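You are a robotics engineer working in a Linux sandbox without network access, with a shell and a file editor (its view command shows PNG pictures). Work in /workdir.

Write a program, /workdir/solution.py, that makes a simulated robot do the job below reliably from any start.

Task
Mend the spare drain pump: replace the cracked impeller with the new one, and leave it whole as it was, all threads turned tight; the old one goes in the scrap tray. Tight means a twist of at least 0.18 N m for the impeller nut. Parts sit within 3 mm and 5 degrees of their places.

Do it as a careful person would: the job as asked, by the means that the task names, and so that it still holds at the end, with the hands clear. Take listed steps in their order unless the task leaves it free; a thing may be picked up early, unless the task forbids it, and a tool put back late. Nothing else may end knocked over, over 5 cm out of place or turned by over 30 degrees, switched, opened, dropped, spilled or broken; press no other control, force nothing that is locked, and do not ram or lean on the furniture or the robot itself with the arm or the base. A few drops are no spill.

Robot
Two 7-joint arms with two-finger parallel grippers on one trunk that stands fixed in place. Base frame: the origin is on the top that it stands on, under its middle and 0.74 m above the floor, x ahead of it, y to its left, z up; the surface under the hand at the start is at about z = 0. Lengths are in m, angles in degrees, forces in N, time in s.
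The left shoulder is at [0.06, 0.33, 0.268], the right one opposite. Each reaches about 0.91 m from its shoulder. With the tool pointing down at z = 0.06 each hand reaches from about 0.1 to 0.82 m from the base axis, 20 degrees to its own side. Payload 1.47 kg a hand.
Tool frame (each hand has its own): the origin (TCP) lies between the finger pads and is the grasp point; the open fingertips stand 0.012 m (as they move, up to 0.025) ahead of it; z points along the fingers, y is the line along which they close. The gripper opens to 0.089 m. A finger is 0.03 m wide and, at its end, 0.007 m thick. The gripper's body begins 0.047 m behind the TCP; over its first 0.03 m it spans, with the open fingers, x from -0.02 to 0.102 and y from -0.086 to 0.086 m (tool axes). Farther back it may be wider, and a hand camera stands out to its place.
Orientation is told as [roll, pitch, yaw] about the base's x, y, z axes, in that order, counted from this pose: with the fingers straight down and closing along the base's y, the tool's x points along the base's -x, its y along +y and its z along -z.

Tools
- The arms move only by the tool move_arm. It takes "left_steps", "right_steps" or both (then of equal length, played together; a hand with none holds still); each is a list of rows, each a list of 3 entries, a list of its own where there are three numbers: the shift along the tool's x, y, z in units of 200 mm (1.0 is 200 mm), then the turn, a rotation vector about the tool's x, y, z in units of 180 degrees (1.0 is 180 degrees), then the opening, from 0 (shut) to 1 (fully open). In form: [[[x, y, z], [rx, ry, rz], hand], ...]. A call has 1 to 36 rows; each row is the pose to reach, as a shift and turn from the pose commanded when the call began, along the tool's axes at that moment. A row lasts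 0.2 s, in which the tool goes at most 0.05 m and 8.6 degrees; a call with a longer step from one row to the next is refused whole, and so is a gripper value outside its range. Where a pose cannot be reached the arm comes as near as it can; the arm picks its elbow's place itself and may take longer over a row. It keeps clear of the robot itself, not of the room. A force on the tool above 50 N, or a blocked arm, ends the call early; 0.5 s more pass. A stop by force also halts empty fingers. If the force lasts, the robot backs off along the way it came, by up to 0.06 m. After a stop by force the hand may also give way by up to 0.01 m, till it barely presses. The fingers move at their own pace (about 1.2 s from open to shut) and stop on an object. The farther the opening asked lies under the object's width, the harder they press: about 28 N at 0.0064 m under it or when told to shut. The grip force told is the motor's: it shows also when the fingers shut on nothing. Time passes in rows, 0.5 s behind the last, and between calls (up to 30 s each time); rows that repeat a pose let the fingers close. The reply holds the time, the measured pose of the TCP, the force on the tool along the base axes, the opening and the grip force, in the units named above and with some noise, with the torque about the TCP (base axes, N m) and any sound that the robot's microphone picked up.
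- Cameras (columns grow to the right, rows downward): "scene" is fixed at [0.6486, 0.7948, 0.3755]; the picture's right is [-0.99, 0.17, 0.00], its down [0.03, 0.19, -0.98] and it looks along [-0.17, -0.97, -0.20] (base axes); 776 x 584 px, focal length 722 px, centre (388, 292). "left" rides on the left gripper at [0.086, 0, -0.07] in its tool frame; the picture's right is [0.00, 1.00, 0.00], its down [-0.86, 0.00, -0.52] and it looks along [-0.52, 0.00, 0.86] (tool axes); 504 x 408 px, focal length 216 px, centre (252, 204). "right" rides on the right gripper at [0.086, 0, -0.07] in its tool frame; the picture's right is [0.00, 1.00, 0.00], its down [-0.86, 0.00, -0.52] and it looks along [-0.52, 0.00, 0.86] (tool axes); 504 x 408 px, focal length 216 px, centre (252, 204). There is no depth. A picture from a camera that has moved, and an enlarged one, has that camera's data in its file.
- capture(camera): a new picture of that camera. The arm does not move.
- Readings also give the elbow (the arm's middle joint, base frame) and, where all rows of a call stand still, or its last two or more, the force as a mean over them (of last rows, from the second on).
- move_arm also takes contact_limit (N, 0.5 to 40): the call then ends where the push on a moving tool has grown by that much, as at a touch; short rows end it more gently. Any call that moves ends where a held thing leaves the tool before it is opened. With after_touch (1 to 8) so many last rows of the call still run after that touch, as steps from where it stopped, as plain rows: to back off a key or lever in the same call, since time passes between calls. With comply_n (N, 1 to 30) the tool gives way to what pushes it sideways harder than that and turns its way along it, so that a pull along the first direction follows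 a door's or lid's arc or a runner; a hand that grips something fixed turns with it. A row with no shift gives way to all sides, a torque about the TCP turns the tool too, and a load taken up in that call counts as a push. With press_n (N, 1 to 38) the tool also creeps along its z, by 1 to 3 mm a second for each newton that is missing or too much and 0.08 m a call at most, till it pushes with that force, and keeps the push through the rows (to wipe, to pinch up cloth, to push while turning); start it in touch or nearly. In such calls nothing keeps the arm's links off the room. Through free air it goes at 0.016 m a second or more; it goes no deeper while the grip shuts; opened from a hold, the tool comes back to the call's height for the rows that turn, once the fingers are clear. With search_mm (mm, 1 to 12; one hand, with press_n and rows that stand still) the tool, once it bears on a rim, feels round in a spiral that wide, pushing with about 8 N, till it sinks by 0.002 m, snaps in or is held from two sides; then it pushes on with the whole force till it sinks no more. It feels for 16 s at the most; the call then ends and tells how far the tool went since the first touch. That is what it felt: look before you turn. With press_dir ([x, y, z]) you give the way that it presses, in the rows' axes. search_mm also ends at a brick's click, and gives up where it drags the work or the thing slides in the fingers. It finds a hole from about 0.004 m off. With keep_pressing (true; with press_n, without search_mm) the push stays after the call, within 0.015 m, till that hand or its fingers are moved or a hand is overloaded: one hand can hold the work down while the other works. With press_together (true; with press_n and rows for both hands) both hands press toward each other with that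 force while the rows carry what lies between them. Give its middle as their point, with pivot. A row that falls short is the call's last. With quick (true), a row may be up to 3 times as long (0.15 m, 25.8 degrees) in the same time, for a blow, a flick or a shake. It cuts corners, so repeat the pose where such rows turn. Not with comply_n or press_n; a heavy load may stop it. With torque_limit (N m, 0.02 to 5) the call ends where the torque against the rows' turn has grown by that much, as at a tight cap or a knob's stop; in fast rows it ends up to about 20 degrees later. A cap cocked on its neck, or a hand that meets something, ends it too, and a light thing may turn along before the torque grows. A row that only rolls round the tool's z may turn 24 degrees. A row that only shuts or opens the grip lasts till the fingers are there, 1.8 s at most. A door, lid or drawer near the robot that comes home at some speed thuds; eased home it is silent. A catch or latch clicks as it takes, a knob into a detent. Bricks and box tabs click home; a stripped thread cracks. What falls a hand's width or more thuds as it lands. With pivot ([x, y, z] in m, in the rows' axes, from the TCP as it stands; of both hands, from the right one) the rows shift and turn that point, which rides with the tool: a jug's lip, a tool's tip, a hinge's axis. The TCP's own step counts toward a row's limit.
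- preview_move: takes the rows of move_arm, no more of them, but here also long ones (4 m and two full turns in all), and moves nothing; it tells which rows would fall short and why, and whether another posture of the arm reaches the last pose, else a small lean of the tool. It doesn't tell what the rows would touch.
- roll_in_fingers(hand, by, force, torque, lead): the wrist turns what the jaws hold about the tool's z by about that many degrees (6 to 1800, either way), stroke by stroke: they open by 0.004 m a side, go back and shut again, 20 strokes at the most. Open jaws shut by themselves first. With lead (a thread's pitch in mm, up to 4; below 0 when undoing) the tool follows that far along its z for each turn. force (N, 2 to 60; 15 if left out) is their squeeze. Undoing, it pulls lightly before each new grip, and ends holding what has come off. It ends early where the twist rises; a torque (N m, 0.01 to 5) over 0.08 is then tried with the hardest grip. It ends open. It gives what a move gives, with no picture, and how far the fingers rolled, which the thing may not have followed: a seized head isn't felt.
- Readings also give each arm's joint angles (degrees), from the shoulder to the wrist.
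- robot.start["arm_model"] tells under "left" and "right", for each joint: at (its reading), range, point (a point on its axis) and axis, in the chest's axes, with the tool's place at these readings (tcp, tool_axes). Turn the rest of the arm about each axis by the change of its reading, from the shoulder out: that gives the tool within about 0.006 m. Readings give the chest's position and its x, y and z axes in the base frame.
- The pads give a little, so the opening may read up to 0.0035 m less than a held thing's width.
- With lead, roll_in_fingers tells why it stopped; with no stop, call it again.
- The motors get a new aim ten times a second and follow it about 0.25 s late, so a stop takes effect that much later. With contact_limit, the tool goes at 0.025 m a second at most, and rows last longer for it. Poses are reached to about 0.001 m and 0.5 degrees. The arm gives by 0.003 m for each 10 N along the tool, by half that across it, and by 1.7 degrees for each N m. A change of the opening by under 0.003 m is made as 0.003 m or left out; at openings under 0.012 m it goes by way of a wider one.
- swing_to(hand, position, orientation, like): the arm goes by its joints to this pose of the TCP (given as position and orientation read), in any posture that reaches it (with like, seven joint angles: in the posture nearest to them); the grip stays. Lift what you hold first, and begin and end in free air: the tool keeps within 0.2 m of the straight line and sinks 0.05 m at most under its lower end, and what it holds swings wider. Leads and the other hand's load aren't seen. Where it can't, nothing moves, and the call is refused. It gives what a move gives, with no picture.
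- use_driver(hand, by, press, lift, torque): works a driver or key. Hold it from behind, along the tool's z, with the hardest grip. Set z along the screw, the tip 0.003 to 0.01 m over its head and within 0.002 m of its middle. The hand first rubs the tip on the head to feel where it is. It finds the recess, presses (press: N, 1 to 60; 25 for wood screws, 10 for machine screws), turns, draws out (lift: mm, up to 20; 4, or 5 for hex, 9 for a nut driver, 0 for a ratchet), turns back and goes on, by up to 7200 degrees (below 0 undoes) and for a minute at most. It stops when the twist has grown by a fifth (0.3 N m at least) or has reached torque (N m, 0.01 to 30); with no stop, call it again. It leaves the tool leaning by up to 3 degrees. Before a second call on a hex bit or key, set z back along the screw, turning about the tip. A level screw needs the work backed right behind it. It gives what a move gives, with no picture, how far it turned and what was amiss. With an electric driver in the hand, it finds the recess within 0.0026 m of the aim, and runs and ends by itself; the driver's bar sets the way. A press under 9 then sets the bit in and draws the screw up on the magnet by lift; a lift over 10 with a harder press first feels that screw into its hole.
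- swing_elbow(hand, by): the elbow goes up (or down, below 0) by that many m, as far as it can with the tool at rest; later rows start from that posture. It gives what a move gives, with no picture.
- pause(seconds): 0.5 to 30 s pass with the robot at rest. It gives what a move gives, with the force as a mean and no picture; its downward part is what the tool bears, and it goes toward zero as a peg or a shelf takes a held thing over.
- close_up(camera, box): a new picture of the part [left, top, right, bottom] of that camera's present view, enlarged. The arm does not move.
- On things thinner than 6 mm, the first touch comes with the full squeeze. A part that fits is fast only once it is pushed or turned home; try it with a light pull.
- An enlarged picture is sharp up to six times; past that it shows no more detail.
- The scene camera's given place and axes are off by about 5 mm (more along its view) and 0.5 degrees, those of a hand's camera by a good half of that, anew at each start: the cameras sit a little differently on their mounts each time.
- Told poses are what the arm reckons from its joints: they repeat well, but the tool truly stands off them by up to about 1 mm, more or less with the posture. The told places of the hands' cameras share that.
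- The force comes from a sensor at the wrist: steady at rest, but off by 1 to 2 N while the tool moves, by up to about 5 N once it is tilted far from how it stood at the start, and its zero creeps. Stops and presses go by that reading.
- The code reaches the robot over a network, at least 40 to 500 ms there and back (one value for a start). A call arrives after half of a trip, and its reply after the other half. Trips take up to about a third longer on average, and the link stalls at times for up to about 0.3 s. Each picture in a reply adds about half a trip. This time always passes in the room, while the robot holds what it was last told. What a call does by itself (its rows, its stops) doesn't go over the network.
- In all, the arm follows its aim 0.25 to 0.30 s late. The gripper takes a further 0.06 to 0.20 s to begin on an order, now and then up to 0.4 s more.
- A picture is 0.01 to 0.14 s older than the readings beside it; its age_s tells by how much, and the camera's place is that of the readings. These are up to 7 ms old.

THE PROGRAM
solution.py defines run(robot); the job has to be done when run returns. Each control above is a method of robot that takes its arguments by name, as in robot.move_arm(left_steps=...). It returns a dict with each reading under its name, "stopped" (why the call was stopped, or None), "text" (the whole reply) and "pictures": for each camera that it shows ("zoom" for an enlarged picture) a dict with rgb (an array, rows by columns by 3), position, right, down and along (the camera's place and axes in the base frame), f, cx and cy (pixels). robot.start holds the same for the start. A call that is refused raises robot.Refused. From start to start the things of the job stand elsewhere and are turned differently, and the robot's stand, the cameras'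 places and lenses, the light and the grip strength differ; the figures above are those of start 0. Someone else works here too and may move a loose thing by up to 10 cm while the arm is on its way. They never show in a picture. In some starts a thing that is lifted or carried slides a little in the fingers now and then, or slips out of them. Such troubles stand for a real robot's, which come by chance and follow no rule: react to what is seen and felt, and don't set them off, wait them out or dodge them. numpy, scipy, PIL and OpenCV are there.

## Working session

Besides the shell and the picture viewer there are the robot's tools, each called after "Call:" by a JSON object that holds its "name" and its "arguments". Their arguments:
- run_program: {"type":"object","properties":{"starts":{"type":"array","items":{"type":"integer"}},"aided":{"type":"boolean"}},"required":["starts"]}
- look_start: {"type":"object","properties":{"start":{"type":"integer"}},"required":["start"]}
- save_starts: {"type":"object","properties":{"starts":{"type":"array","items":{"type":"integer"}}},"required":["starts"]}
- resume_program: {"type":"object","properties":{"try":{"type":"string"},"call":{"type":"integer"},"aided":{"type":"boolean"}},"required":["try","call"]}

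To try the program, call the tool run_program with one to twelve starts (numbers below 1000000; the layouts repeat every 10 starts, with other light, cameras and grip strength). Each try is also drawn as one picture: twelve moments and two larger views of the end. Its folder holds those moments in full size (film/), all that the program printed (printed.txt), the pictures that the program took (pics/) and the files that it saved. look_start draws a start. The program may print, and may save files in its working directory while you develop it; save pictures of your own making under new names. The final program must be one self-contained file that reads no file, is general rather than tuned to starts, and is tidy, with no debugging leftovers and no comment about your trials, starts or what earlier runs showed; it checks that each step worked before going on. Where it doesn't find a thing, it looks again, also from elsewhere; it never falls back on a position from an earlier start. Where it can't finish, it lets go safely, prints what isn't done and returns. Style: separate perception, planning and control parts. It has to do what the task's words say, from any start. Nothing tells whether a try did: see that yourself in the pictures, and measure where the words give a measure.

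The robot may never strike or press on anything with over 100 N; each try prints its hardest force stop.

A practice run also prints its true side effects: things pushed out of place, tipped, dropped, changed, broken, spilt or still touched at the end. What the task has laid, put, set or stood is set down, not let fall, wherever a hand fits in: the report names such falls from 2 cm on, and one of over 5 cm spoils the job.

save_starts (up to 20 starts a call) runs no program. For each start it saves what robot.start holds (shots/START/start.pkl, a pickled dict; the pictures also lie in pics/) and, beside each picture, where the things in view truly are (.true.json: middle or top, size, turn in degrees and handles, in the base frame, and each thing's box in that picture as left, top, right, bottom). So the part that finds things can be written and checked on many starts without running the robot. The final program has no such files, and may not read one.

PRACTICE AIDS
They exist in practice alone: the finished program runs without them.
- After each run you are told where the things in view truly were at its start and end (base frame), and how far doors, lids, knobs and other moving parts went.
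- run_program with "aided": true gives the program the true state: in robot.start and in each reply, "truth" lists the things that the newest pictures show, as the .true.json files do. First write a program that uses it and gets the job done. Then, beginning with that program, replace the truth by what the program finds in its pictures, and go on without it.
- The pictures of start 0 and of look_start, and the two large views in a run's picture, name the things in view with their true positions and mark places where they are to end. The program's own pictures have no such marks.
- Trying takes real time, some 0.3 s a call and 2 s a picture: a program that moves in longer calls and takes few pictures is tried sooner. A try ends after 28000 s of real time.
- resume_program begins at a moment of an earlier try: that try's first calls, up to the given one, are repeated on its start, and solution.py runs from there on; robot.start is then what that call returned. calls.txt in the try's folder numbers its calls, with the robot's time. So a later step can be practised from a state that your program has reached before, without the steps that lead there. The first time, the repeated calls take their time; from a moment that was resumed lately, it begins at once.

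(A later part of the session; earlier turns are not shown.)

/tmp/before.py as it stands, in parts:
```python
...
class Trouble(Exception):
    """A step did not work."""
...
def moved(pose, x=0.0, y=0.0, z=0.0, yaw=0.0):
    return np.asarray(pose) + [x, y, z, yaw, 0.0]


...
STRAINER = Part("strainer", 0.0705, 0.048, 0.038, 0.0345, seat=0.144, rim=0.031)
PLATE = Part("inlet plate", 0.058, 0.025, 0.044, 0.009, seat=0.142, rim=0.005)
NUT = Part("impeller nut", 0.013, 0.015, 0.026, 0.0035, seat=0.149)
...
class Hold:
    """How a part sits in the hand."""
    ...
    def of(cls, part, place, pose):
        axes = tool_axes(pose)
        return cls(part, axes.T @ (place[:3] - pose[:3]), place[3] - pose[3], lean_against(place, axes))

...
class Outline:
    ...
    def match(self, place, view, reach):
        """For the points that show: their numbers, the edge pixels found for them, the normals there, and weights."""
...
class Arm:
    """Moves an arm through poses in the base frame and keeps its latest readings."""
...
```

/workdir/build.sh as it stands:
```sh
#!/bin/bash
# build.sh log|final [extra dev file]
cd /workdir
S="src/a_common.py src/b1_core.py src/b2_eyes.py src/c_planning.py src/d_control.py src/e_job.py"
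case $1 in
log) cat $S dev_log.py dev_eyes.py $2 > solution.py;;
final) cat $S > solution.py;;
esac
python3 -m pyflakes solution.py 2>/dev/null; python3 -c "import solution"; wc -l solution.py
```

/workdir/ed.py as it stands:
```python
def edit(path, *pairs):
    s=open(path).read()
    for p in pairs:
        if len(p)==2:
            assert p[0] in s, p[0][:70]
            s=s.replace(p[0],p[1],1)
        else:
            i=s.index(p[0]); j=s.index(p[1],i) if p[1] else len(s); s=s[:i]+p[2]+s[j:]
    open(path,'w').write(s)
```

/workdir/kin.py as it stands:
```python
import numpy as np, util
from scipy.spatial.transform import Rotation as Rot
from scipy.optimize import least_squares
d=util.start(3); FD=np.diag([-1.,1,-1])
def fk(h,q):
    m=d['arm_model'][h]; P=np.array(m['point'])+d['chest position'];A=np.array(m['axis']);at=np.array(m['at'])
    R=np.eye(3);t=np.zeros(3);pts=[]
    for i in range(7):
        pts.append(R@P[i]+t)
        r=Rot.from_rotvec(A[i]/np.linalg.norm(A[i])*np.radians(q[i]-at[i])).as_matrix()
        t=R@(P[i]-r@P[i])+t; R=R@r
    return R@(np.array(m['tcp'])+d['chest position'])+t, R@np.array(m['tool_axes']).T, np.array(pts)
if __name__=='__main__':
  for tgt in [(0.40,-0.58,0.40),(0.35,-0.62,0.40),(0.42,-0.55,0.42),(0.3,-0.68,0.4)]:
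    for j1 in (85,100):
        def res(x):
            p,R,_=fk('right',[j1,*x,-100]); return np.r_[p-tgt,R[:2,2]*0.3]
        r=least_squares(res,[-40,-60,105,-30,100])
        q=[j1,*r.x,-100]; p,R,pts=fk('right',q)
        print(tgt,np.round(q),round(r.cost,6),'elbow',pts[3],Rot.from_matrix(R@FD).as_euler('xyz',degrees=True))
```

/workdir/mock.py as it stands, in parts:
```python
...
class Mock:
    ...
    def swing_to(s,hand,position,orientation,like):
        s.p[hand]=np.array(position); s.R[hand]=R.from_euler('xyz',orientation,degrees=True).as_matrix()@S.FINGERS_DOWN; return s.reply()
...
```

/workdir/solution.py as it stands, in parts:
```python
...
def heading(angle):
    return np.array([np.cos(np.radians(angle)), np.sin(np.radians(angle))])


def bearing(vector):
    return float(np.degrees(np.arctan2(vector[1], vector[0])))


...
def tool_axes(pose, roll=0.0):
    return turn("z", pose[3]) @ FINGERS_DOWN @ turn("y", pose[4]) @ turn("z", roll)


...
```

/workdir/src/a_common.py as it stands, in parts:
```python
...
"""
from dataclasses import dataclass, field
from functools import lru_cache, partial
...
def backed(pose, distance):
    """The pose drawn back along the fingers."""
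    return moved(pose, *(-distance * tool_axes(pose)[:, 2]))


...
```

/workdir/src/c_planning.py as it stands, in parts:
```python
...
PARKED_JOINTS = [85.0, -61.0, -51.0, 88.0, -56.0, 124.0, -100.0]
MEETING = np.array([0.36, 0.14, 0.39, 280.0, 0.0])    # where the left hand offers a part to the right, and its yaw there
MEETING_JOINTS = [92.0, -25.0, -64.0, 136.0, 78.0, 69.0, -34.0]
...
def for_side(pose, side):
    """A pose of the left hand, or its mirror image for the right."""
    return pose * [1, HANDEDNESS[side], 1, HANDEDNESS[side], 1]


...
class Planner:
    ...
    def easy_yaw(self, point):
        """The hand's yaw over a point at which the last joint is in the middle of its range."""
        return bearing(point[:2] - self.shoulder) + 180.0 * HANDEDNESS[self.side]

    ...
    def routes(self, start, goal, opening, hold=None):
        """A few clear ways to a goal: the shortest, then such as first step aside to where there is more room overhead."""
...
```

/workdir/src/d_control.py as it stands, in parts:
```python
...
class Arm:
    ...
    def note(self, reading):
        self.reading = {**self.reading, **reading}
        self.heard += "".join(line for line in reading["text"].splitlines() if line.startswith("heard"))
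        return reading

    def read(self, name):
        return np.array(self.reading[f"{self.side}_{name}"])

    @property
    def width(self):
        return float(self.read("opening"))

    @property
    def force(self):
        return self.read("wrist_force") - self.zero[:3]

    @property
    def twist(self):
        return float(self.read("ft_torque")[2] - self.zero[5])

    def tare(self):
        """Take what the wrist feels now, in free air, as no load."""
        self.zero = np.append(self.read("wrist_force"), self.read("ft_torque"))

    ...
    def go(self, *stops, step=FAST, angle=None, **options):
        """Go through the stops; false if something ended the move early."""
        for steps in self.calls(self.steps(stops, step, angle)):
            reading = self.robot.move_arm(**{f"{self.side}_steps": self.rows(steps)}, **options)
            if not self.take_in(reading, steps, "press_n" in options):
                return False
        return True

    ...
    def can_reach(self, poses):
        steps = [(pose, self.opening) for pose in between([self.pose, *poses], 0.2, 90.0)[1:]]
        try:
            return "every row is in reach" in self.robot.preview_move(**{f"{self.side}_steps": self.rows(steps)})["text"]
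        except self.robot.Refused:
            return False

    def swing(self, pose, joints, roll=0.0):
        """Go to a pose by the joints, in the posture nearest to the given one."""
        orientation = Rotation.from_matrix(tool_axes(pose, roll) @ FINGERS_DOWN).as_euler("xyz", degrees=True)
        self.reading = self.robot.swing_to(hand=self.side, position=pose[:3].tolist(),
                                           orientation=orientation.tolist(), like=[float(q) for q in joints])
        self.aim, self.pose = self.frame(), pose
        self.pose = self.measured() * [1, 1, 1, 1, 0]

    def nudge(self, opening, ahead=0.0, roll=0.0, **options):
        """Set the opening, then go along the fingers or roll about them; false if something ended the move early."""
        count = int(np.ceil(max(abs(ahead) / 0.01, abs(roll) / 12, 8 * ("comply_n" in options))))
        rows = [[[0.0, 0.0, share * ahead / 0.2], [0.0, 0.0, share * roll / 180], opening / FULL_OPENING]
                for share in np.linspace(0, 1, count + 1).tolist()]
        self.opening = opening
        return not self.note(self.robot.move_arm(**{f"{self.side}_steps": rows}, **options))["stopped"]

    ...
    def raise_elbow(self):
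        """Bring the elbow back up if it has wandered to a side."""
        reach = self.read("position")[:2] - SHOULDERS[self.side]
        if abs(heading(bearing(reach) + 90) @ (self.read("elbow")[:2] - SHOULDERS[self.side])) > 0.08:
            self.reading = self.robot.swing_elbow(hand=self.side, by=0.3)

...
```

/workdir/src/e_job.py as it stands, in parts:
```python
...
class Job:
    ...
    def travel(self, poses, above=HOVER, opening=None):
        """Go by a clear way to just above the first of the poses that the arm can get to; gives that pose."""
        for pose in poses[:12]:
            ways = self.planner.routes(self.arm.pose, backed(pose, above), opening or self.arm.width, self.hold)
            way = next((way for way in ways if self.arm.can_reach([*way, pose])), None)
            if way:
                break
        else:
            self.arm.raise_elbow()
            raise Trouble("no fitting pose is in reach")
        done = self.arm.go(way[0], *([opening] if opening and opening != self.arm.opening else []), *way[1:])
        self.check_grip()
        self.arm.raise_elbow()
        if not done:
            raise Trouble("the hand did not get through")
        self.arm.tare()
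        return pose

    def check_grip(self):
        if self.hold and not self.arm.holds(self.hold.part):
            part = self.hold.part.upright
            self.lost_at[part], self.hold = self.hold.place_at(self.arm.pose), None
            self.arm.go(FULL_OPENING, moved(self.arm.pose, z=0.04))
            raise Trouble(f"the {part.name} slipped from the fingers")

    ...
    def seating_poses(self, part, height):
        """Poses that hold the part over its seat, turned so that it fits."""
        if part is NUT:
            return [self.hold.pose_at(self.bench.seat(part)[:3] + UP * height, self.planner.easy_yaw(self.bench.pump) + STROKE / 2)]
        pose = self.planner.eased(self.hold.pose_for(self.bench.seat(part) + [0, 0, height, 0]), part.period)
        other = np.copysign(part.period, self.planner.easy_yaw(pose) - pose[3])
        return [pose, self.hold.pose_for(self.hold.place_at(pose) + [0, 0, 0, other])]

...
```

View /tmp/c27.png

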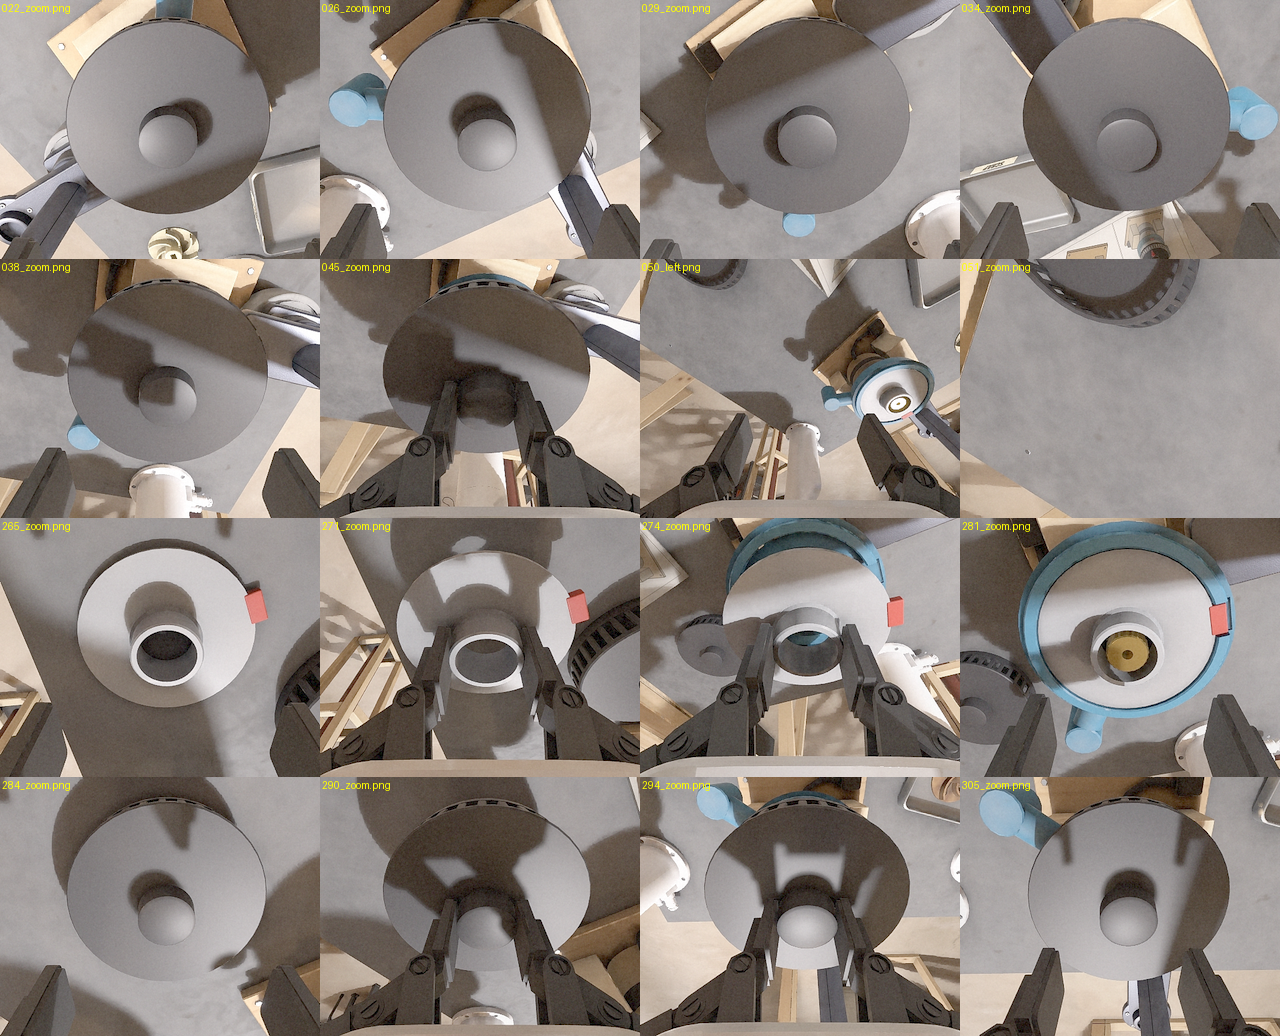

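```bash
cd /workdir; python3 - <<'EOF'
import glob,re,collections
import numpy as np
rows=[]
for f in sorted(glob.glob('runs/0[23]*/log.txt')):
    for l in open(f):
        m=re.match(r'\s*(\d+) ([\d.]+) ([lr]) (\S+) .* p (\S+) (\S+) (\S+) o (\S+) (\S+) (\S+) F .* q (.*) ez',l)
        if m and 'park' not in m[4] and 'roll_wrist' not in m[4] and 'nudge' not in m[4] and 'swing' not in m[4]:
            rows.append((f,int(m[1]),m[4],[float(m[k]) for k in range(5,11)],[float(a) for a in m[11].split()]))
q=np.array([r[4] for r in rows]); lean=np.array([np.hypot(*r[3][3:5]) for r in rows])
print(len(rows), len({r[0] for r in rows}))
for name,sel in (('level',lean<3),('leant',lean>=3)):
    print(name,sel.sum()); print(np.percentile(q[sel],[0,0.1,1,50,99,99.9,100],axis=0).round())
odd=collections.OrderedDict()
for r,qq,ll in zip(rows,q,lean):
    if abs(qq[4])>85 or qq[5]<15: odd.setdefault(r[0],[]).append((r[1],round(ll),qq[4],qq[5]))
for k,v in odd.items(): print(k,len(v),v[:3],v[-2:])
from kin import *
for h,s in (('left',1),('right',-1)):
    tgt=np.array([0.40,0.33*s,0.42])
    def res(x):
        p,R,_=fk(h,[x[0],x[1],0,x[2],0,x[3],0]); return np.r_[p-tgt,R[:2,2]*0.3]
    r=least_squares(res,[0,-30,100,100]); x=r.x; qq=[x[0],x[1],0,x[2],0,x[3],0]; p,R,pts=fk(h,qq)
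    print(h,np.round(qq),r.cost,Rot.from_matrix(R@FD).as_euler('xyz',degrees=True),pts[3])
print(d['arm_model']['left']['range'])
EOF
```

```text
18647 117
level 16794
[[ -19.  -81. -170.   54.  -57.   21. -168.]
 [ -14.  -66. -147.   62.  -42.   21. -152.]
 [  -1.  -57.  -52.   94.  -30.   24. -135.]
 [  56.  -40.    4.  152.    1.   62.   -3.]
 [ 125.   34.   43.  168.   36.   98.  131.]
 [ 171.   95.   48.  170.   58.  114.  166.]
 [ 175.   98.   60.  179.   64.  126.  175.]]
leant 1853
[[-111.  -86. -160.   22.  -56.    3. -166.]
 [ -77.  -77. -154.   36.  -54.    6. -165.]
 [ -13.  -52. -153.   75.  -41.   14. -160.]
 [  58.   13.   13.  124.   -6.   51.   27.]
 [ 173.   48.   52.  165.   71.   91.  156.]
 [ 174.   58.  136.  172.   75.  117.  170.]
 [ 175.   60.  138.  172.   78.  124.  175.]]
runs/023_start33/log.txt 4 [(143, 20, np.float64(6.0), np.float64(14.0)), (144, 20, np.float64(4.0), np.float64(11.0)), (145, 20, np.float64(5.0), np.float64(11.0))] [(145, 20, np.float64(5.0), np.float64(11.0)), (146, 20, np.float64(6.0), np.float64(13.0))]
runs/025_start43/log.txt 4 [(155, 20, np.float64(13.0), np.float64(14.0)), (156, 20, np.float64(13.0), np.float64(12.0)), (157, 20, np.float64(13.0), np.float64(12.0))] [(157, 20, np.float64(13.0), np.float64(12.0)), (158, 20, np.float64(13.0), np.float64(14.0))]
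runs/028_start53/log.txt 2 [(164, 18, np.float64(-4.0), np.float64(14.0)), (165, 18, np.float64(-3.0), np.float64(14.0))] [(164, 18, np.float64(-4.0), np.float64(14.0)), (165, 18, np.float64(-3.0), np.float64(14.0))]
runs/031_start57/log.txt 1 [(161, 20, np.float64(-3.0), np.float64(8.0))] [(161, 20, np.float64(-3.0), np.float64(8.0))]
runs/032_start56/log.txt 7 [(238, 20, np.float64(-1.0), np.float64(11.0)), (240, 20, np.float64(-5.0), np.float64(6.0)), (241, 20, np.float64(-6.0), np.float64(3.0))] [(244, 20, np.float64(-4.0), np.float64(9.0)), (251, 20, np.float64(-4.0), np.float64(11.0))]
runs/034_start73/log.txt 2 [(148, 18, np.float64(-2.0), np.float64(14.0)), (149, 18, np.float64(-2.0), np.float64(14.0))] [(148, 18, np.float64(-2.0), np.float64(14.0)), (149, 18, np.float64(-2.0), np.float64(14.0))]
runs/034_start75/log.txt 2 [(235, 12, np.float64(-6.0), np.float64(12.0)), (236, 12, np.float64(-10.0), np.float64(8.0))] [(235, 12, np.float64(-6.0), np.float64(12.0)), (236, 12, np.float64(-10.0), np.float64(8.0))]
runs/036_start83/log.txt 2 [(148, 18, np.float64(6.0), np.float64(14.0)), (149, 18, np.float64(6.0), np.float64(14.0))] [(148, 18, np.float64(6.0), np.float64(14.0)), (149, 18, np.float64(6.0), np.float64(14.0))]
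runs/038_start103/log.txt 2 [(163, 18, np.float64(-1.0), np.float64(14.0)), (164, 18, np.float64(-1.0), np.float64(14.0))] [(163, 18, np.float64(-1.0), np.float64(14.0)), (164, 18, np.float64(-1.0), np.float64(14.0))]
runs/038_start113/log.txt 2 [(174, 18, np.float64(1.0), np.float64(14.0)), (175, 18, np.float64(1.0), np.float64(14.0))] [(174, 18, np.float64(1.0), np.float64(14.0)), (175, 18, np.float64(1.0), np.float64(14.0))]
runs/039_start123/log.txt 2 [(161, 18, np.float64(-2.0), np.float64(14.0)), (162, 18, np.float64(-2.0), np.float64(14.0))] [(161, 18, np.float64(-2.0), np.float64(14.0)), (162, 18, np.float64(-2.0), np.float64(14.0))]
left [  0. -24.   0. 108.   0.  95.   0.] 1.2951172125666404e-12 [ -0.0003  -0.0001 179.9919] [-0.0097  0.3301  0.5573]
right [ -0. -24.   0. 108.   0.  95.   0.] 3.140448093754655e-10 [ -0.0048   0.     179.9865] [-0.0096 -0.3299  0.5573]
[[-175.0, 175.0], [-116.0, 118.0], [-175.0, 175.0], [-3.0, 181.0], [-175.0, 175.0], [-95.0, 178.0], [-175.0, 175.0]]
```

```bash
cd /workdir; python3 - <<'EOF'
from ed import edit
edit("src/c_planning.py",
("MEETING = np.array(", """READY = np.array([0.40, 0.33, 0.42, 180.0, 0.0])      # of the left arm: high in front of its shoulder, elbow up
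READY_JOINTS = [0.0, -24.0, 0.0, 108.0, 0.0, 95.0, 0.0]
MEETING = np.array("""))
edit("src/d_control.py",
("    def tare(self):", '''    @property
    def is_flipped(self):
        """Whether the wrist has turned over, as it may when the hand leans far out."""
        return abs(self.read("joint angles")[4]) > 90

    def tare(self):'''))
edit("src/e_job.py",
('''gives that pose."""
        for pose in poses[:12]:''', '''gives that pose."""
        if self.arm.is_flipped:
            self.regain_posture()
        for pose in poses[:12]:'''),
('''            self.arm.raise_elbow()
            raise Trouble("no fitting pose is in reach")''', '''            self.regain_posture()
            raise Trouble("no fitting pose is in reach")'''),
("    def check_grip(self):", '''    def regain_posture(self):
        """Rise into free air, and swing from there into the arm's usual posture."""
        ready = for_side(READY, self.arm.side)
        rises = (way[:-3] for way in self.planner.routes(self.arm.pose, ready, self.arm.width, self.hold))
        rise = next(filter(self.arm.can_reach, rises), None)
        if rise and self.arm.go(*rise):
            self.arm.swing(ready, READY_JOINTS)
        else:
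            self.arm.raise_elbow()
        self.check_grip()

    def check_grip(self):'''))
EOF
cat > dev_t.py <<'EOF'


def _plain_run(robot):
    job = Job(robot); b = job.bench
    b.pump, b.tray, b.leaflet = np.array([0.13, 0.08, 0, -180.0]), np.array([0.205, -0.183, 0, -177.0]), np.array([0.438, -0.146, 0, -170.0])
    b.places = {PLATE: np.array([0.481, 0.191, 0, 0]), STRAINER: np.array([0.317, 0.257, 0, 0])}
    job.arm, job.helper, job.planner = job.arms["left"], job.arms["right"], Planner(b, "left")
    job.arm.pose[3] += 360; job.arm.opening = 0.0
    job.hold = Hold.of(NUT, np.array([0.428, 0.358, 0.0405, 0]), job.arm.pose)
    job.travel(job.seating_poses(NUT, 0.018), 0.025)
    print("!! there", job.arm.pose, job.arm.read("joint angles"), job.arm.width)
EOF
./build.sh log dev_t.py
```

```text
2032 solution.py
```

Call:
{"name": "resume_program", "arguments": {"try": "051_start77777", "call": 259}}

```text
start 77777: the program ran to its end; ended at 447 s after 18 calls; force stops 0; side effects: pm nut is still touched; picture: runs/053_start77777/film.png
truly, at the start (base frame, m): new impeller middle [0.071, -0.195, 0.012], turned -12.0 degrees; inlet plate middle [0.126, 0.08, 0.155], turned -90.0 degrees; pump strainer middle [0.13, 0.08, 0.168], turned -90.0 degrees; scrap tray inside top [0.205, -0.183, 0.004], turned -87.0 degrees; drain pump leaflet middle [0.438, -0.146, 0.133], turned -80.0 degrees
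truly, at the end (base frame, m): new impeller middle [0.13, 0.081, 0.137], turned -90.0 degrees; inlet plate middle [0.481, 0.191, 0.013], turned 6.0 degrees; impeller nut middle [0.428, 0.358, 0.048], turned -75.0 degrees; pump strainer middle [0.317, 0.257, 0.024], turned -32.0 degrees; cracked impeller middle [0.205, -0.183, 0.016], turned -60.0 degrees; wall stud middle [0.678, 0.322, 0.007], turned 90.0 degrees; wall stud middle [0.678, 0.29, -0.031], turned 90.0 degrees; wall stud middle [0.776, 0.317, 0.007], turned 90.0 degrees
 18 Trouble: CRASH ^^^^^^
```

```bash
cd /workdir; cat runs/053_start77777/log.txt | cut -c1-400
```

```text
  1 preview left hand would fall short: row 2 (row 2: joint 6 at its end (1 is at the shoulder); short by 0.019 m and 0.0 degrees; another posture of the arm reaches the last pose)
  2 preview left hand would fall short: row 2 (row 2: joint 6 at its end (1 is at the shoulder); short by 0.019 m and 0.0 degrees; another posture of the arm reaches the last pose)
  3 preview left hand would fall short: row 2 (row 2: joint 6 at its end (1 is at the shoulder); short by 0.019 m and 0.0 degrees; another posture of the arm reaches the last pose)
  4 preview left hand would fall short: row 4 (row 4: joint 6, 7 at its end (1 is at the shoulder); short by 0.096 m and 0.0 degrees; another posture of the arm reaches the last pose)
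  5 preview left hand would fall short: row 4 (row 4: joint 5, 6 at its end (1 is at the shoulder); short by 0.064 m and 0.0 degrees; another posture of the arm reaches the last pose)
  6 preview left hand would fall short: row 4 (row 4: joint 5, 6 at its end (1 is at the shoulder); short by 0.064 m and 0.0 degrees; another posture of the arm reaches the last pose)
  7 preview left hand would fall short: row 4, 5, 6, 7 (row 4: joint 6, 7 at its end (1 is at the shoulder); short by 0.06 m and 5.0 degrees; another posture of the arm reaches the last pose)
  8 preview left hand would fall short: row 4, 5, 6, 7 (row 4: joint 6, 7 at its end (1 is at the shoulder); short by 0.016 m and 3.0 degrees; another posture of the arm reaches the last pose)
  9 preview left hand would fall short: row 3, 4, 5, 6, 7 (row 3: joint 6, 7 at its end (1 is at the shoulder); short by 0.03 m and 6.0 degrees; another posture of the arm reaches the last pose)
 10 preview left hand would fall short: row 6, 7, 8, 9 (row 6: joint 6, 7 at its end (1 is at the shoulder); short by 0.109 m and 3.0 degrees; another posture of the arm reaches the last pose)
 11 preview left hand would fall short: row 6, 7, 8, 9 (row 6: joint 6, 7 at its end (1 is at the shoulder); short by 0.04 m and 3.0 degrees; another posture of the arm reaches the last pose)
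 12 preview left hand would fall short: row 6, 7, 8, 9 (row 6: joint 6, 7 at its end (1 is at the shoulder); short by 0.008 m and 1.0 degrees; another posture of the arm reaches the last pose)
 13 preview left hand would fall short: row 2 (row 2: joint 6 at its end (1 is at the shoulder); short by 0.019 m and 0.0 degrees; another posture of the arm reaches the last pose)
 14 preview left hand would fall short: row 2 (row 2: joint 6 at its end (1 is at the shoulder); short by 0.019 m and 0.0 degrees; another posture of the arm reaches the last pose)
 15 preview left hand would fall short: row 2 (row 2: joint 6 at its end (1 is at the shoulder); short by 0.019 m and 0.0 degrees; another posture of the arm reaches the last pose)
 16 preview left hand would fall short: row 4 (row 4: joint 6, 7 at its end (1 is at the shoulder); short by 0.096 m and 0.0 degrees; another posture of the arm reaches the last pose)
 17 preview left hand would fall short: row 4 (row 4: joint 5, 6 at its end (1 is at the shoulder); short by 0.064 m and 0.0 degrees; another posture of the arm reaches the last pose)
 18 preview left hand would fall short: row 4 (row 4: joint 5, 6 at its end (1 is at the shoulder); short by 0.064 m and 0.0 degrees; another posture of the arm reaches the last pose)
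Traceback (most recent call last):
  File "solution.py", line 1949, in run
    _plain_run(logged)
    ~~~~~~~~~~^^^^^^^^
  File "solution.py", line 2031, in _plain_run
    job.travel(job.seating_poses(NUT, 0.018), 0.025)
    ~~~~~~~~~~^^^^^^^^^^^^^^^^^^^^^^^^^^^^^^^^^^^^^^
  File "solution.py", line 1450, in travel
    raise Trouble("no fitting pose is in reach")
<run_path>.Trouble: no fitting pose is in reach
Trouble: CRASH ^^^^^^
  File "solution.py", line 2031, in _plain_run
    job.travel(job.seating_poses(NUT, 0.018), 0.025)
    ~~~~~~~~~~^^^^^^^^^^^^^^^^^^^^^^^^^^^^^^^^^^^^^^
  File "solution.py", line 1450, in travel
    raise Trouble("no fitting pose is in reach")
<run_path>.Trouble: no fitting pose is in reach
```

```bash
cd /workdir; cat > dev_t.py <<'EOF'


def _plain_run(robot):
    arm = Arm(robot, "left"); arm.pose[3] += 360; arm.opening = 0.0
    for z in (0.2, 0.3, 0.38):
        arm.go(moved(arm.pose, z=z - arm.pose[2]))
        try:
            arm.swing(READY, READY_JOINTS)
            print("!! swung from", z, arm.pose, arm.read("joint angles"), arm.width, arm.reading["text"][-300:].replace("\n", " "))
            return
        except robot.Refused as e:
            print("!! refused at", z, e)
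EOF
./build.sh log dev_t.py
```

```text
2033 solution.py
```

Call:
{"name": "resume_program", "arguments": {"try": "051_start77777", "call": 259}}

```text
start 77777: the program ran to its end; ended at 449 s after 6 calls; force stops 0; side effects: pm nut is still touched; picture: runs/054_start77777/film.png
truly, at the start (base frame, m): new impeller middle [0.071, -0.195, 0.012], turned -12.0 degrees; inlet plate middle [0.126, 0.08, 0.155], turned -90.0 degrees; pump strainer middle [0.13, 0.08, 0.168], turned -90.0 degrees; scrap tray inside top [0.205, -0.183, 0.004], turned -87.0 degrees; drain pump leaflet middle [0.438, -0.146, 0.133], turned -80.0 degrees
truly, at the end (base frame, m): new impeller middle [0.13, 0.081, 0.137], turned -90.0 degrees; inlet plate middle [0.481, 0.191, 0.013], turned 6.0 degrees; impeller nut middle [0.428, 0.359, 0.36], turned -75.0 degrees; pump strainer middle [0.317, 0.257, 0.024], turned -32.0 degrees; cracked impeller middle [0.205, -0.183, 0.016], turned -60.0 degrees
 1 !! refused at 0.2 it found no way there; nothing moved
 2 !! refused at 0.3 it found no way there; nothing moved
 3 !! refused at 0.38 it found no way there; nothing moved
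```

```bash
cd /workdir; cat runs/054_start77777/log.txt | cut -c1-600
```

```text
  1 445.7 l _plain_run<_run_code<_run_module_as_main 3 p 0.4274 0.3573 0.2 o -0.2 0.0 -175.8 F 0.9 0.2 -0.1 Tz 0.01 w 0.0255 g 28.0 q 53 25 -73 110 -154 -65 154 ez 0.53 | 
   REFUSED swing_to swing<_plain_run<_run_code it found no way there; nothing moved
!! refused at 0.2 it found no way there; nothing moved
  2 447.1 l _plain_run<_run_code<_run_module_as_main 3 p 0.4281 0.358 0.3001 o 0.0 -0.2 -175.5 F 0.7 0.1 -0.3 Tz 0.01 w 0.0255 g 27.7 q 57 27 -85 97 -153 -82 153 ez 0.53 | 
   REFUSED swing_to swing<_plain_run<_run_code it found no way there; nothing moved
!! refused at 0.3 it found no way there; nothing moved
  3 448.5 l _plain_run<_run_code<_run_module_as_main 2 p 0.4272 0.3585 0.3802 o 0.0 -0.2 -175.4 F 0.7 0.0 -0.6 Tz 0.0 w 0.0255 g 28.0 q 50 26 -83 81 -154 -95 155 ez 0.53 | 
   REFUSED swing_to swing<_plain_run<_run_code it found no way there; nothing moved
!! refused at 0.38 it found no way there; nothing moved
```

```bash
cd /workdir; cp keep/solution_final.py solution.py; cat > t50.py <<'EOF'
from kin import *
import solution as S, itertools
np.set_printoptions(precision=3,suppress=True,linewidth=200)
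h='left'
def dev(a,b):
    P=np.array([fk(h,a+(b-a)*s)[0] for s in np.linspace(0,1,13)])
    u=P[-1]-P[0]; t=np.clip((P-P[0])@u/(u@u+1e-9),0,1)
    return np.linalg.norm(P-P[0]-t[:,None]*u,axis=1).max(), min(P[0,2],P[-1,2])-P[:,2].min(), P[:,0].max(), P[:,2].min()
READY=np.array([0,-24,0,108,0,95,0.])
obs=np.array([[53,25,-73,110,-154,-65,154],[57,27,-85,97,-153,-82,153],[50,26,-83,81,-154,-95,155.]])
for q in obs: print(q, fk(h,q)[0], 'direct', np.round(dev(q,READY),3))
# flipped postures at places over the bench
def ik(tgt,q3,sign):
    def res(x):
        p,R,_=fk(h,[x[0],x[1],q3,x[2],x[3],x[4],0]); return np.r_[p-tgt,(R[:,2]-[0,0,-1])*0.3]
    b=-S.bearing(tgt[:2]-[0.06,0.33])
    r=least_squares(res,[b-0.7*q3,10,110,sign*160,-60],bounds=([-175,-116,-3,-175,-95],[175,118,181,175,0]))
    x=r.x
    return np.array([x[0],x[1],q3,x[2],x[3],x[4],0]) if r.cost<1e-6 else None
fl=[]
for r_,b,z,q3 in itertools.product((0.3,0.4,0.5,0.6),(-60,-20,20),(0.2,0.3),(-80,-40,40,80)):
    for sign in (1,-1):
        q=ik(np.array([*np.array([0.06,0.33])+r_*S.heading(b),z]),q3,sign)
        if q is not None: fl.append((r_,b,z,q))
print(len(fl))
import collections
print(collections.Counter((f[0],f[2]) for f in fl))
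best=[]
for q2,q4,q5,q6 in itertools.product((-40,-20,0),(100,120,140),(90,130),(0,-25)):
    m=np.array([0,q2,0,q4,q5,q6,0.]); p,R,_=fk(h,m)
    d2=dev(m,READY)
    ds=np.array([dev(f[3],m*[1,1,1,1,np.sign(f[3][4]),1,1]) for f in fl[::3]])
    ok=(ds[:,0]<0.19)&(ds[:,1]<0.045)
    print(m,p,'to ready',np.round(d2,2),'ok',ok.mean().round(2),ds.max(axis=0),flush=True)
EOF
time python3 t50.py
```

```text
[  53.   25.  -73.  110. -154.  -65.  154.] [0.426 0.355 0.197] direct [0.314 0.    0.708 0.197]
[  57.   27.  -85.   97. -153.  -82.  153.] [0.427 0.357 0.298] direct [0.338 0.011 0.717 0.287]
[  50.   26.  -83.   81. -154.  -95.  155.] [0.428 0.36  0.381] direct [0.363 0.012 0.712 0.369]
47
Counter({(0.4, 0.2): 17, (0.4, 0.3): 12, (0.5, 0.2): 12, (0.3, 0.3): 6})
[  0. -40.   0. 100.  90.   0.   0.] [0.384 0.406 0.888] to ready [0.17 0.   0.49 0.42] ok 0.5 [0.275 0.    0.662 0.3  ]
[  0. -40.   0. 100.  90. -25.   0.] [0.336 0.503 0.86 ] to ready [0.22 0.   0.51 0.42] ok 0.75 [0.272 0.    0.633 0.3  ]
[  0. -40.   0. 100. 130.   0.   0.] [0.408 0.388 0.845] to ready [0.18 0.   0.48 0.42] ok 0.81 [0.242 0.002 0.642 0.3  ]
[  0. -40.   0. 100. 130. -25.   0.] [0.391 0.463 0.764] to ready [0.22 0.   0.5  0.42] ok 0.94 [0.216 0.    0.599 0.3  ]
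[  0. -40.   0. 120.  90.   0.   0.] [0.479 0.406 0.705] to ready [0.15 0.   0.52 0.42] ok 0.94 [0.215 0.007 0.649 0.3  ]
[  0. -40.   0. 120.  90. -25.   0.] [0.424 0.503 0.695] to ready [0.2  0.   0.53 0.42] ok 0.94 [0.216 0.004 0.617 0.3  ]
[  0. -40.   0. 120. 130.   0.   0.] [0.487 0.388 0.657] to ready [0.17 0.   0.51 0.42] ok 1.0 [0.183 0.01  0.619 0.3  ]
[  0. -40.   0. 120. 130. -25.   0.] [0.444 0.463 0.585] to ready [0.23 0.   0.53 0.42] ok 1.0 [0.163 0.007 0.576 0.3  ]
[  0. -40.   0. 140.  90.   0.   0.] [0.506 0.406 0.5  ] to ready [0.15 0.   0.53 0.42] ok 1.0 [0.165 0.017 0.625 0.3  ]
[  0. -40.   0. 140.  90. -25.   0.] [0.451 0.503 0.51 ] to ready [0.19 0.   0.54 0.42] ok 1.0 [0.17  0.012 0.595 0.3  ]
[  0. -40.   0. 140. 130.   0.   0.] [0.497 0.388 0.452] to ready [0.19 0.   0.53 0.42] ok 1.0 [0.135 0.028 0.584 0.299]
[  0. -40.   0. 140. 130. -25.   0.] [0.432 0.463 0.4  ] to ready [0.21 0.   0.54 0.4 ] ok 1.0 [0.124 0.022 0.551 0.3  ]
[  0. -20.   0. 100.  90.   0.   0.] [0.576 0.406 0.74 ] to ready [0.15 0.   0.59 0.42] ok 0.88 [0.229 0.008 0.7   0.3  ]
[  0. -20.   0. 100.  90. -25.   0.] [0.522 0.503 0.73 ] to ready [0.2  0.   0.58 0.42] ok 0.94 [0.228 0.006 0.661 0.3  ]
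[  0. -20.   0. 100. 130.   0.   0.] [0.585 0.388 0.692] to ready [0.17 0.   0.59 0.42] ok 0.94 [0.202 0.011 0.671 0.3  ]
[  0. -20.   0. 100. 130. -25.   0.] [0.541 0.463 0.62 ] to ready [0.22 0.   0.58 0.42] ok 1.0 [0.179 0.008 0.624 0.3  ]
[  0. -20.   0. 120.  90.   0.   0.] [0.603 0.406 0.535] to ready [0.15 0.   0.61 0.42] ok 1.0 [0.179 0.02  0.675 0.298]
[  0. -20.   0. 120.  90. -25.   0.] [0.549 0.503 0.545] to ready [0.2  0.   0.61 0.42] ok 1.0 [0.181 0.016 0.639 0.3  ]
[  0. -20.   0. 120. 130.   0.   0.] [0.594 0.388 0.487] to ready [0.19 0.   0.61 0.42] ok 1.0 [0.153 0.032 0.635 0.296]
[  0. -20.   0. 120. 130. -25.   0.] [0.529 0.463 0.435] to ready [0.24 0.   0.61 0.42] ok 1.0 [0.137 0.027 0.587 0.298]
[  0. -20.   0. 140.  90.   0.   0.] [0.558 0.406 0.334] to ready [0.15 0.   0.59 0.33] ok 1.0 [0.141 0.042 0.634 0.287]
[  0. -20.   0. 140.  90. -25.   0.] [0.51  0.503 0.361] to ready [0.19 0.   0.6  0.36] ok 1.0 [0.146 0.034 0.603 0.291]
[  0. -20.   0. 140. 130.   0.   0.] [0.534 0.388 0.291] to ready [0.19 0.   0.59 0.29] ok 0.88 [0.131 0.06  0.58  0.274]
[  0. -20.   0. 140. 130. -25.   0.] [0.455 0.463 0.265] to ready [0.2  0.   0.6  0.26] ok 1.0 [0.133 0.034 0.548 0.265]
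[  0.   0.   0. 100.  90.   0.   0.] [0.706 0.406 0.535] to ready [0.15 0.   0.71 0.42] ok 1.0 [0.189 0.024 0.74  0.3  ]
[  0.   0.   0. 100.  90. -25.   0.] [0.652 0.503 0.544] to ready [0.2  0.   0.68 0.42] ok 1.0 [0.19  0.02  0.695 0.3  ]
[  0.   0.   0. 100. 130.   0.   0.] [0.698 0.388 0.487] to ready [0.19 0.   0.7  0.42] ok 1.0 [0.168 0.037 0.711 0.298]
[  0.   0.   0. 100. 130. -25.   0.] [0.633 0.463 0.435] to ready [0.24 0.   0.68 0.42] ok 1.0 [0.151 0.033 0.65  0.3  ]
[  0.   0.   0. 120.  90.   0.   0.] [0.662 0.406 0.333] to ready [0.16 0.   0.67 0.33] ok 0.75 [0.21  0.051 0.692 0.287]
[  0.   0.   0. 120.  90. -25.   0.] [0.614 0.503 0.361] to ready [0.2  0.   0.67 0.36] ok 1.0 [0.183 0.043 0.654 0.29 ]
[  0.   0.   0. 120. 130.   0.   0.] [0.637 0.388 0.291] to ready [0.21 0.   0.67 0.29] ok 0.75 [0.188 0.072 0.644 0.274]
[  0.   0.   0. 120. 130. -25.   0.] [0.558 0.463 0.264] to ready [0.24 0.   0.67 0.26] ok 1.0 [0.185 0.045 0.586 0.264]
[  0.   0.   0. 140.  90.   0.   0.] [0.551 0.406 0.159] to ready [0.16 0.   0.61 0.16] ok 0.88 [0.248 0.031 0.624 0.159]
[  0.   0.   0. 140.  90. -25.   0.] [0.515 0.503 0.202] to ready [0.2  0.   0.63 0.2 ] ok 0.75 [0.22  0.055 0.597 0.202]
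[  0.   0.   0. 140. 130.   0.   0.] [0.513 0.388 0.128] to ready [0.2  0.   0.62 0.13] ok 0.88 [0.195 0.031 0.568 0.128]
[  0.   0.   0. 140. 130. -25.   0.] [0.43  0.463 0.13 ] to ready [0.23 0.   0.63 0.13] ok 1.0 [0.19  0.015 0.543 0.13 ]
real	0m3.126s
user	0m3.243s
sys	0m0.048s
```

```bash
cd /workdir; python3 - <<'EOF'
from kin import *
import solution as S
np.set_printoptions(precision=3,suppress=True,linewidth=200)
for h,s in (('left',1),('right',-1)):
    for q in ([0,-40,0,140,90,0,-90],[0,-40,0,140,-90,0,90],[0,-17,0,104,0,93,0]):
        p,R,_=fk(h,q); yaw=S.bearing(R[:,1])-90; L=S.tool_axes([0,0,0,yaw,0]); lean=np.degrees(np.arctan2(R[:,2]@L[:,0],R[:,2]@L[:,2]))
        print(h,q,p,round(yaw,1),round(lean,1),np.abs(S.tool_axes([0,0,0,yaw,lean])-R).max().round(4))
    tgt=np.array([0.44,0.33*s,0.42])
    def res(x):
        p,R,_=fk(h,[x[0],x[1],0,x[2],0,x[3],0]); return np.r_[p-tgt,R[:2,2]*0.3]
    print(least_squares(res,[0,-30,100,100]).x)
EOF
sed -n '/def travel/,/def check_grip/p' src/e_job.py
```

```text
left [0, -40, 0, 140, 90, 0, -90] [0.506 0.406 0.5  ] -180.0 80.0 0.0001
left [0, -40, 0, 140, -90, 0, 90] [0.506 0.254 0.5  ] -180.0 80.0 0.0001
left [0, -17, 0, 104, 0, 93, 0] [0.439 0.33  0.412] -180.0 -0.0 0.0
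[  0.001 -16.293 101.981  94.306]
right [0, -40, 0, 140, 90, 0, -90] [ 0.506 -0.406  0.5  ] -180.0 80.0 0.0001
right [0, -40, 0, 140, -90, 0, 90] [ 0.506 -0.254  0.5  ] -180.0 80.0 0.0001
right [0, -17, 0, 104, 0, 93, 0] [ 0.438 -0.33   0.412] -180.0 0.0 0.0001
[ -0.013 -16.258 101.956  94.303]
    def travel(self, poses, above=HOVER, opening=None):
        """Go by a clear way to just above the first of the poses that the arm can get to; gives that pose."""
        if self.arm.is_flipped:
            self.regain_posture()
        for pose in poses[:12]:
            ways = self.planner.routes(self.arm.pose, backed(pose, above), opening or self.arm.width, self.hold)
            way = next((way for way in ways if self.arm.can_reach([*way, pose])), None)
            if way:
                break
        else:
            self.regain_posture()
            raise Trouble("no fitting pose is in reach")
        done = self.arm.go(way[0], *([opening] if opening and opening != self.arm.opening else []), *way[1:])
        self.check_grip()
        self.arm.raise_elbow()
        if not done:
            raise Trouble("the hand did not get through")
        self.arm.tare()
        return pose

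    def regain_posture(self):
        """Rise into free air, and swing from there into the arm's usual posture."""
        ready = for_side(READY, self.arm.side)
        rises = (way[:-3] for way in self.planner.routes(self.arm.pose, ready, self.arm.width, self.hold))
        rise = next(filter(self.arm.can_reach, rises), None)
        if rise and self.arm.go(*rise):
            self.arm.swing(ready, READY_JOINTS)
        else:
            self.arm.raise_elbow()
        self.check_grip()

    def check_grip(self):
```

```bash
cd /workdir; python3 - <<'EOF'
from ed import edit
edit("src/c_planning.py",
("READY = np.array(", "MEETING = np.array(", """READY = np.array([0.44, 0.33, 0.42, 180.0, 0.0])      # of the left arm: high in front of its shoulder, elbow up
READY_JOINTS = [0.0, -16.0, 0.0, 102.0, 0.0, 94.0, 0.0]
STRAIGHT = {sign: (np.array([0.506, 0.33 + 0.076 * sign, 0.50, 180.0, 80.0]), [0.0, -40.0, 0.0, 140.0, 90.0 * sign, 0.0, -90.0 * sign])
            for sign in (1, -1)}                      # the hand in line with the forearm, halfway from a flipped wrist to the usual one
"""))
edit("src/d_control.py",
("    def nudge(self", '''    def unwind(self):
        """Swing into the usual posture, from free air just under the ready pose."""
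        if self.is_flipped:
            pose, joints = STRAIGHT[np.sign(self.read("joint angles")[4])]
            self.swing(for_side(pose, self.side), joints)
        self.swing(for_side(READY, self.side), READY_JOINTS)

    def nudge(self'''))
edit("src/e_job.py",
("    def travel(self", '''    def way_to(self, pose, above=0.0, opening=None):
        """A clear way to just above a pose, if the arm can follow it and go on to the pose."""
        ways = self.planner.routes(self.arm.pose, backed(pose, above), opening or self.arm.width, self.hold)
        return next((way for way in ways if self.arm.can_reach([*way, pose])), None)

    def travel(self'''),
("""            ways = self.planner.routes(self.arm.pose, backed(pose, above), opening or self.arm.width, self.hold)
            way = next((way for way in ways if self.arm.can_reach([*way, pose])), None)
""", """            way = self.way_to(pose, above, opening)
"""),
("    def regain_posture(self):", "    def check_grip(self):", '''    def regain_posture(self):
        """Go to free air in front of the shoulder, and bring the arm into its usual posture there."""
        off_easy = self.arm.pose[3] - self.planner.easy_yaw(self.arm.pose)
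        way = self.way_to(moved(for_side(READY, self.arm.side), z=-0.12, yaw=off_easy))
        if way and self.arm.go(*way):
            with suppress(self.robot.Refused):
                self.arm.unwind()
        self.check_grip()
        self.arm.raise_elbow()

'''))
edit("src/a_common.py", ("from dataclasses import", "from contextlib import suppress\nfrom dataclasses import"))
EOF
cat > dev_t.py <<'EOF'


def _plain_run(robot):
    job = Job(robot); b = job.bench
    b.pump, b.tray, b.leaflet = np.array([0.13, 0.08, 0, -180.0]), np.array([0.205, -0.183, 0, -177.0]), np.array([0.438, -0.146, 0, -170.0])
    b.places = {PLATE: np.array([0.481, 0.191, 0, 0]), STRAINER: np.array([0.317, 0.257, 0, 0])}
    job.arm, job.helper, job.planner = job.arms["left"], job.arms["right"], Planner(b, "left")
    job.arm.pose[3] += 360; job.arm.opening = 0.0
    job.hold = Hold.of(NUT, np.array([0.428, 0.358, 0.0405, 0]), job.arm.pose)
    job.travel(job.seating_poses(NUT, 0.018), 0.025)
    print("!! there", job.arm.pose, job.arm.read("joint angles"), job.arm.width)
EOF
./build.sh log dev_t.py
```

```text
2045 solution.py
```

Call:
{"name": "resume_program", "arguments": {"try": "051_start77777", "call": 259}}

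```text
start 77777: the program ran to its end; ended at 451 s after 13 calls; force stops 0; side effects: pm nut is still touched; picture: runs/055_start77777/film.png
truly, at the start (base frame, m): new impeller middle [0.071, -0.195, 0.012], turned -12.0 degrees; inlet plate middle [0.126, 0.08, 0.155], turned -90.0 degrees; pump strainer middle [0.13, 0.08, 0.168], turned -90.0 degrees; scrap tray inside top [0.205, -0.183, 0.004], turned -87.0 degrees; drain pump leaflet middle [0.438, -0.146, 0.133], turned -80.0 degrees
truly, at the end (base frame, m): new impeller middle [0.13, 0.081, 0.137], turned -90.0 degrees; inlet plate middle [0.481, 0.191, 0.013], turned 6.0 degrees; impeller nut middle [0.441, 0.33, 0.28], turned -80.0 degrees; pump strainer middle [0.317, 0.257, 0.024], turned -32.0 degrees; cracked impeller middle [0.205, -0.183, 0.016], turned -60.0 degrees; wall stud middle [0.678, 0.322, 0.007], turned 90.0 degrees; wall stud middle [0.678, 0.29, -0.031], turned 90.0 degrees; wall stud middle [0.776, 0.317, 0.007], turned 90.0 degrees
 11 Trouble: CRASH ^^^^^^
```

```bash
cd /workdir; cat runs/055_start77777/log.txt | cut -c1-400
```

```text
  2 446.8 l regain_posture<travel<_plain_run 8 p 0.441 0.329 0.2994 o -0.2 -0.1 179.9 F 0.8 0.2 -0.4 Tz 0.01 w 0.0255 g 28.0 q 58 29 -83 94 -151 -83 152 ez 0.52 | 
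   REFUSED swing_to swing<unwind<regain_posture it found no way there; nothing moved
  3 448.2 l raise_elbow<regain_posture<travel 0 p 0.441 0.3294 0.2994 o -0.2 0.0 179.9 F 0.7 0.1 -0.6 Tz 0.01 w 0.0255 g 28.0 q 51 20 -66 93 -162 -79 162 ez 0.54 |  left hand out of reach, approached as far as the arm can: row 1
  4 preview left hand would fall short: row 3, 4, 5 (row 3: joint 6, 7 at its end (1 is at the shoulder); short by 0.178 m and 20.0 degrees; another posture of the arm reaches the last pose)
  5 preview left hand would fall short: row 3, 4, 5 (row 3: joint 6, 7 at its end (1 is at the shoulder); short by 0.132 m and 30.0 degrees; another posture of the arm reaches the last pose)
  6 preview left hand would fall short: row 2, 3, 4, 5 (row 2: joint 6, 7 at its end (1 is at the shoulder); short by 0.043 m and 10.0 degrees; another posture of the arm reaches the last pose)
  7 preview left hand would fall short: row 4, 5, 6, 7 (row 4: joint 6, 7 at its end (1 is at the shoulder); short by 0.009 m and 1.0 degrees; another posture of the arm reaches the last pose)
  8 preview left hand would fall short: row 4, 5, 6, 7 (row 4: joint 6, 7 at its end (1 is at the shoulder); short by 0.066 m and 3.0 degrees; another posture of the arm reaches the last pose)
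  9 preview left hand would fall short: row 5, 6, 7 (row 5: joint 6, 7 at its end (1 is at the shoulder); short by 0.143 m and 31.0 degrees; another posture of the arm reaches the last pose)
 11 450.4 l regain_posture<travel<_plain_run 2 p 0.4402 0.33 0.3001 o -0.2 0.0 179.9 F 0.7 0.4 -0.3 Tz 0.01 w 0.0255 g 27.8 q 51 20 -67 93 -162 -80 162 ez 0.54 | 
   REFUSED swing_to swing<unwind<regain_posture it found no way there; nothing moved
Traceback (most recent call last):
  File "solution.py", line 1962, in run
    _plain_run(logged)
    ~~~~~~~~~~^^^^^^^^
  File "solution.py", line 2044, in _plain_run
    job.travel(job.seating_poses(NUT, 0.018), 0.025)
    ~~~~~~~~~~^^^^^^^^^^^^^^^^^^^^^^^^^^^^^^^^^^^^^^
  File "solution.py", line 1464, in travel
    raise Trouble("no fitting pose is in reach")
<run_path>.Trouble: no fitting pose is in reach
Trouble: CRASH ^^^^^^
  File "solution.py", line 2044, in _plain_run
    job.travel(job.seating_poses(NUT, 0.018), 0.025)
    ~~~~~~~~~~^^^^^^^^^^^^^^^^^^^^^^^^^^^^^^^^^^^^^^
  File "solution.py", line 1464, in travel
    raise Trouble("no fitting pose is in reach")
<run_path>.Trouble: no fitting pose is in reach
```

```bash
cd /workdir; python3 - <<'EOF'
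from kin import *
import solution as S
np.set_printoptions(precision=3,suppress=True,linewidth=200)
def dev(a,b):
    a,b=np.array(a,float),np.array(b,float)
    P=np.array([fk('left',a+(b-a)*s)[0] for s in np.linspace(0,1,21)])
    u=P[-1]-P[0]; t=np.clip((P-P[0])@u/(u@u+1e-9),0,1)
    same=np.linalg.norm(P-P[0]-np.linspace(0,1,21)[:,None]*u,axis=1).max()
    return np.round([np.linalg.norm(P-P[0]-t[:,None]*u,axis=1).max(), same, min(P[0,2],P[-1,2])-P[:,2].min()],3)
q0=[58,29,-83,94,-151,-83,152]
c=[]
for q in ([0,-40,0,140,-90,0,90],[0,-40,0,140,-110,-15,110],[0,-40,0,140,-130,-25,130],[0,-30,0,130,-150,-40,150],[30,0,-40,120,-150,-50,150],[0,-30,0,135,-90,-20,90],[0,-30,0,135,-60,20,60],[0,-25,0,120,-30,55,30],[0,-16,0,102,0,94,0]):
    p,R,_=fk('left',q); print(q,p,dev(q0,q))
    c.append((q,p.round(4).tolist(),Rot.from_matrix(R@FD).as_euler('xyz',degrees=True).round(2).tolist()))
open('dev_t.py','w').write(f'''

def _plain_run(robot):
    C = {c}
    for k in (0, 1, 2, 3, 4, 3, 2, 1, 0, 5, 6, 7, 8, 0, 8, 5, 8):
        q, p, o = C[k]
        try:
            r = robot.swing_to(hand="left", position=p, orientation=o, like=[float(a) for a in q])
            print("!! ok", k, q, r["left_joint angles"], r["left_opening"])
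        except robot.Refused as e:
            print("!! no", k, q, e)
''')
EOF
./build.sh log dev_t.py
```

```text
[0, -40, 0, 140, -90, 0, 90] [0.506 0.254 0.5  ] [0.096 0.097 0.023]
[0, -40, 0, 140, -110, -15, 110] [0.47  0.201 0.459] [0.067 0.075 0.025]
[0, -40, 0, 140, -130, -25, 130] [0.432 0.197 0.4  ] [0.047 0.062 0.029]
[0, -30, 0, 130, -150, -40, 150] [0.415 0.222 0.355] [0.036 0.054 0.032]
[30, 0, -40, 120, -150, -50, 150] [0.447 0.277 0.228] [0.027 0.029 0.001]
[0, -30, 0, 135, -90, -20, 90] [0.509 0.174 0.481] [0.079 0.081 0.023]
[0, -30, 0, 135, -60, 20, 60] [0.557 0.341 0.461] [0.129 0.138 0.023]
[0, -25, 0, 120, -30, 55, 30] [0.523 0.409 0.448] [0.196 0.228 0.015]
[0, -16, 0, 102, 0, 94, 0] [0.442 0.33  0.418] [0.319 0.339 0.01 ]
2045 solution.py
```

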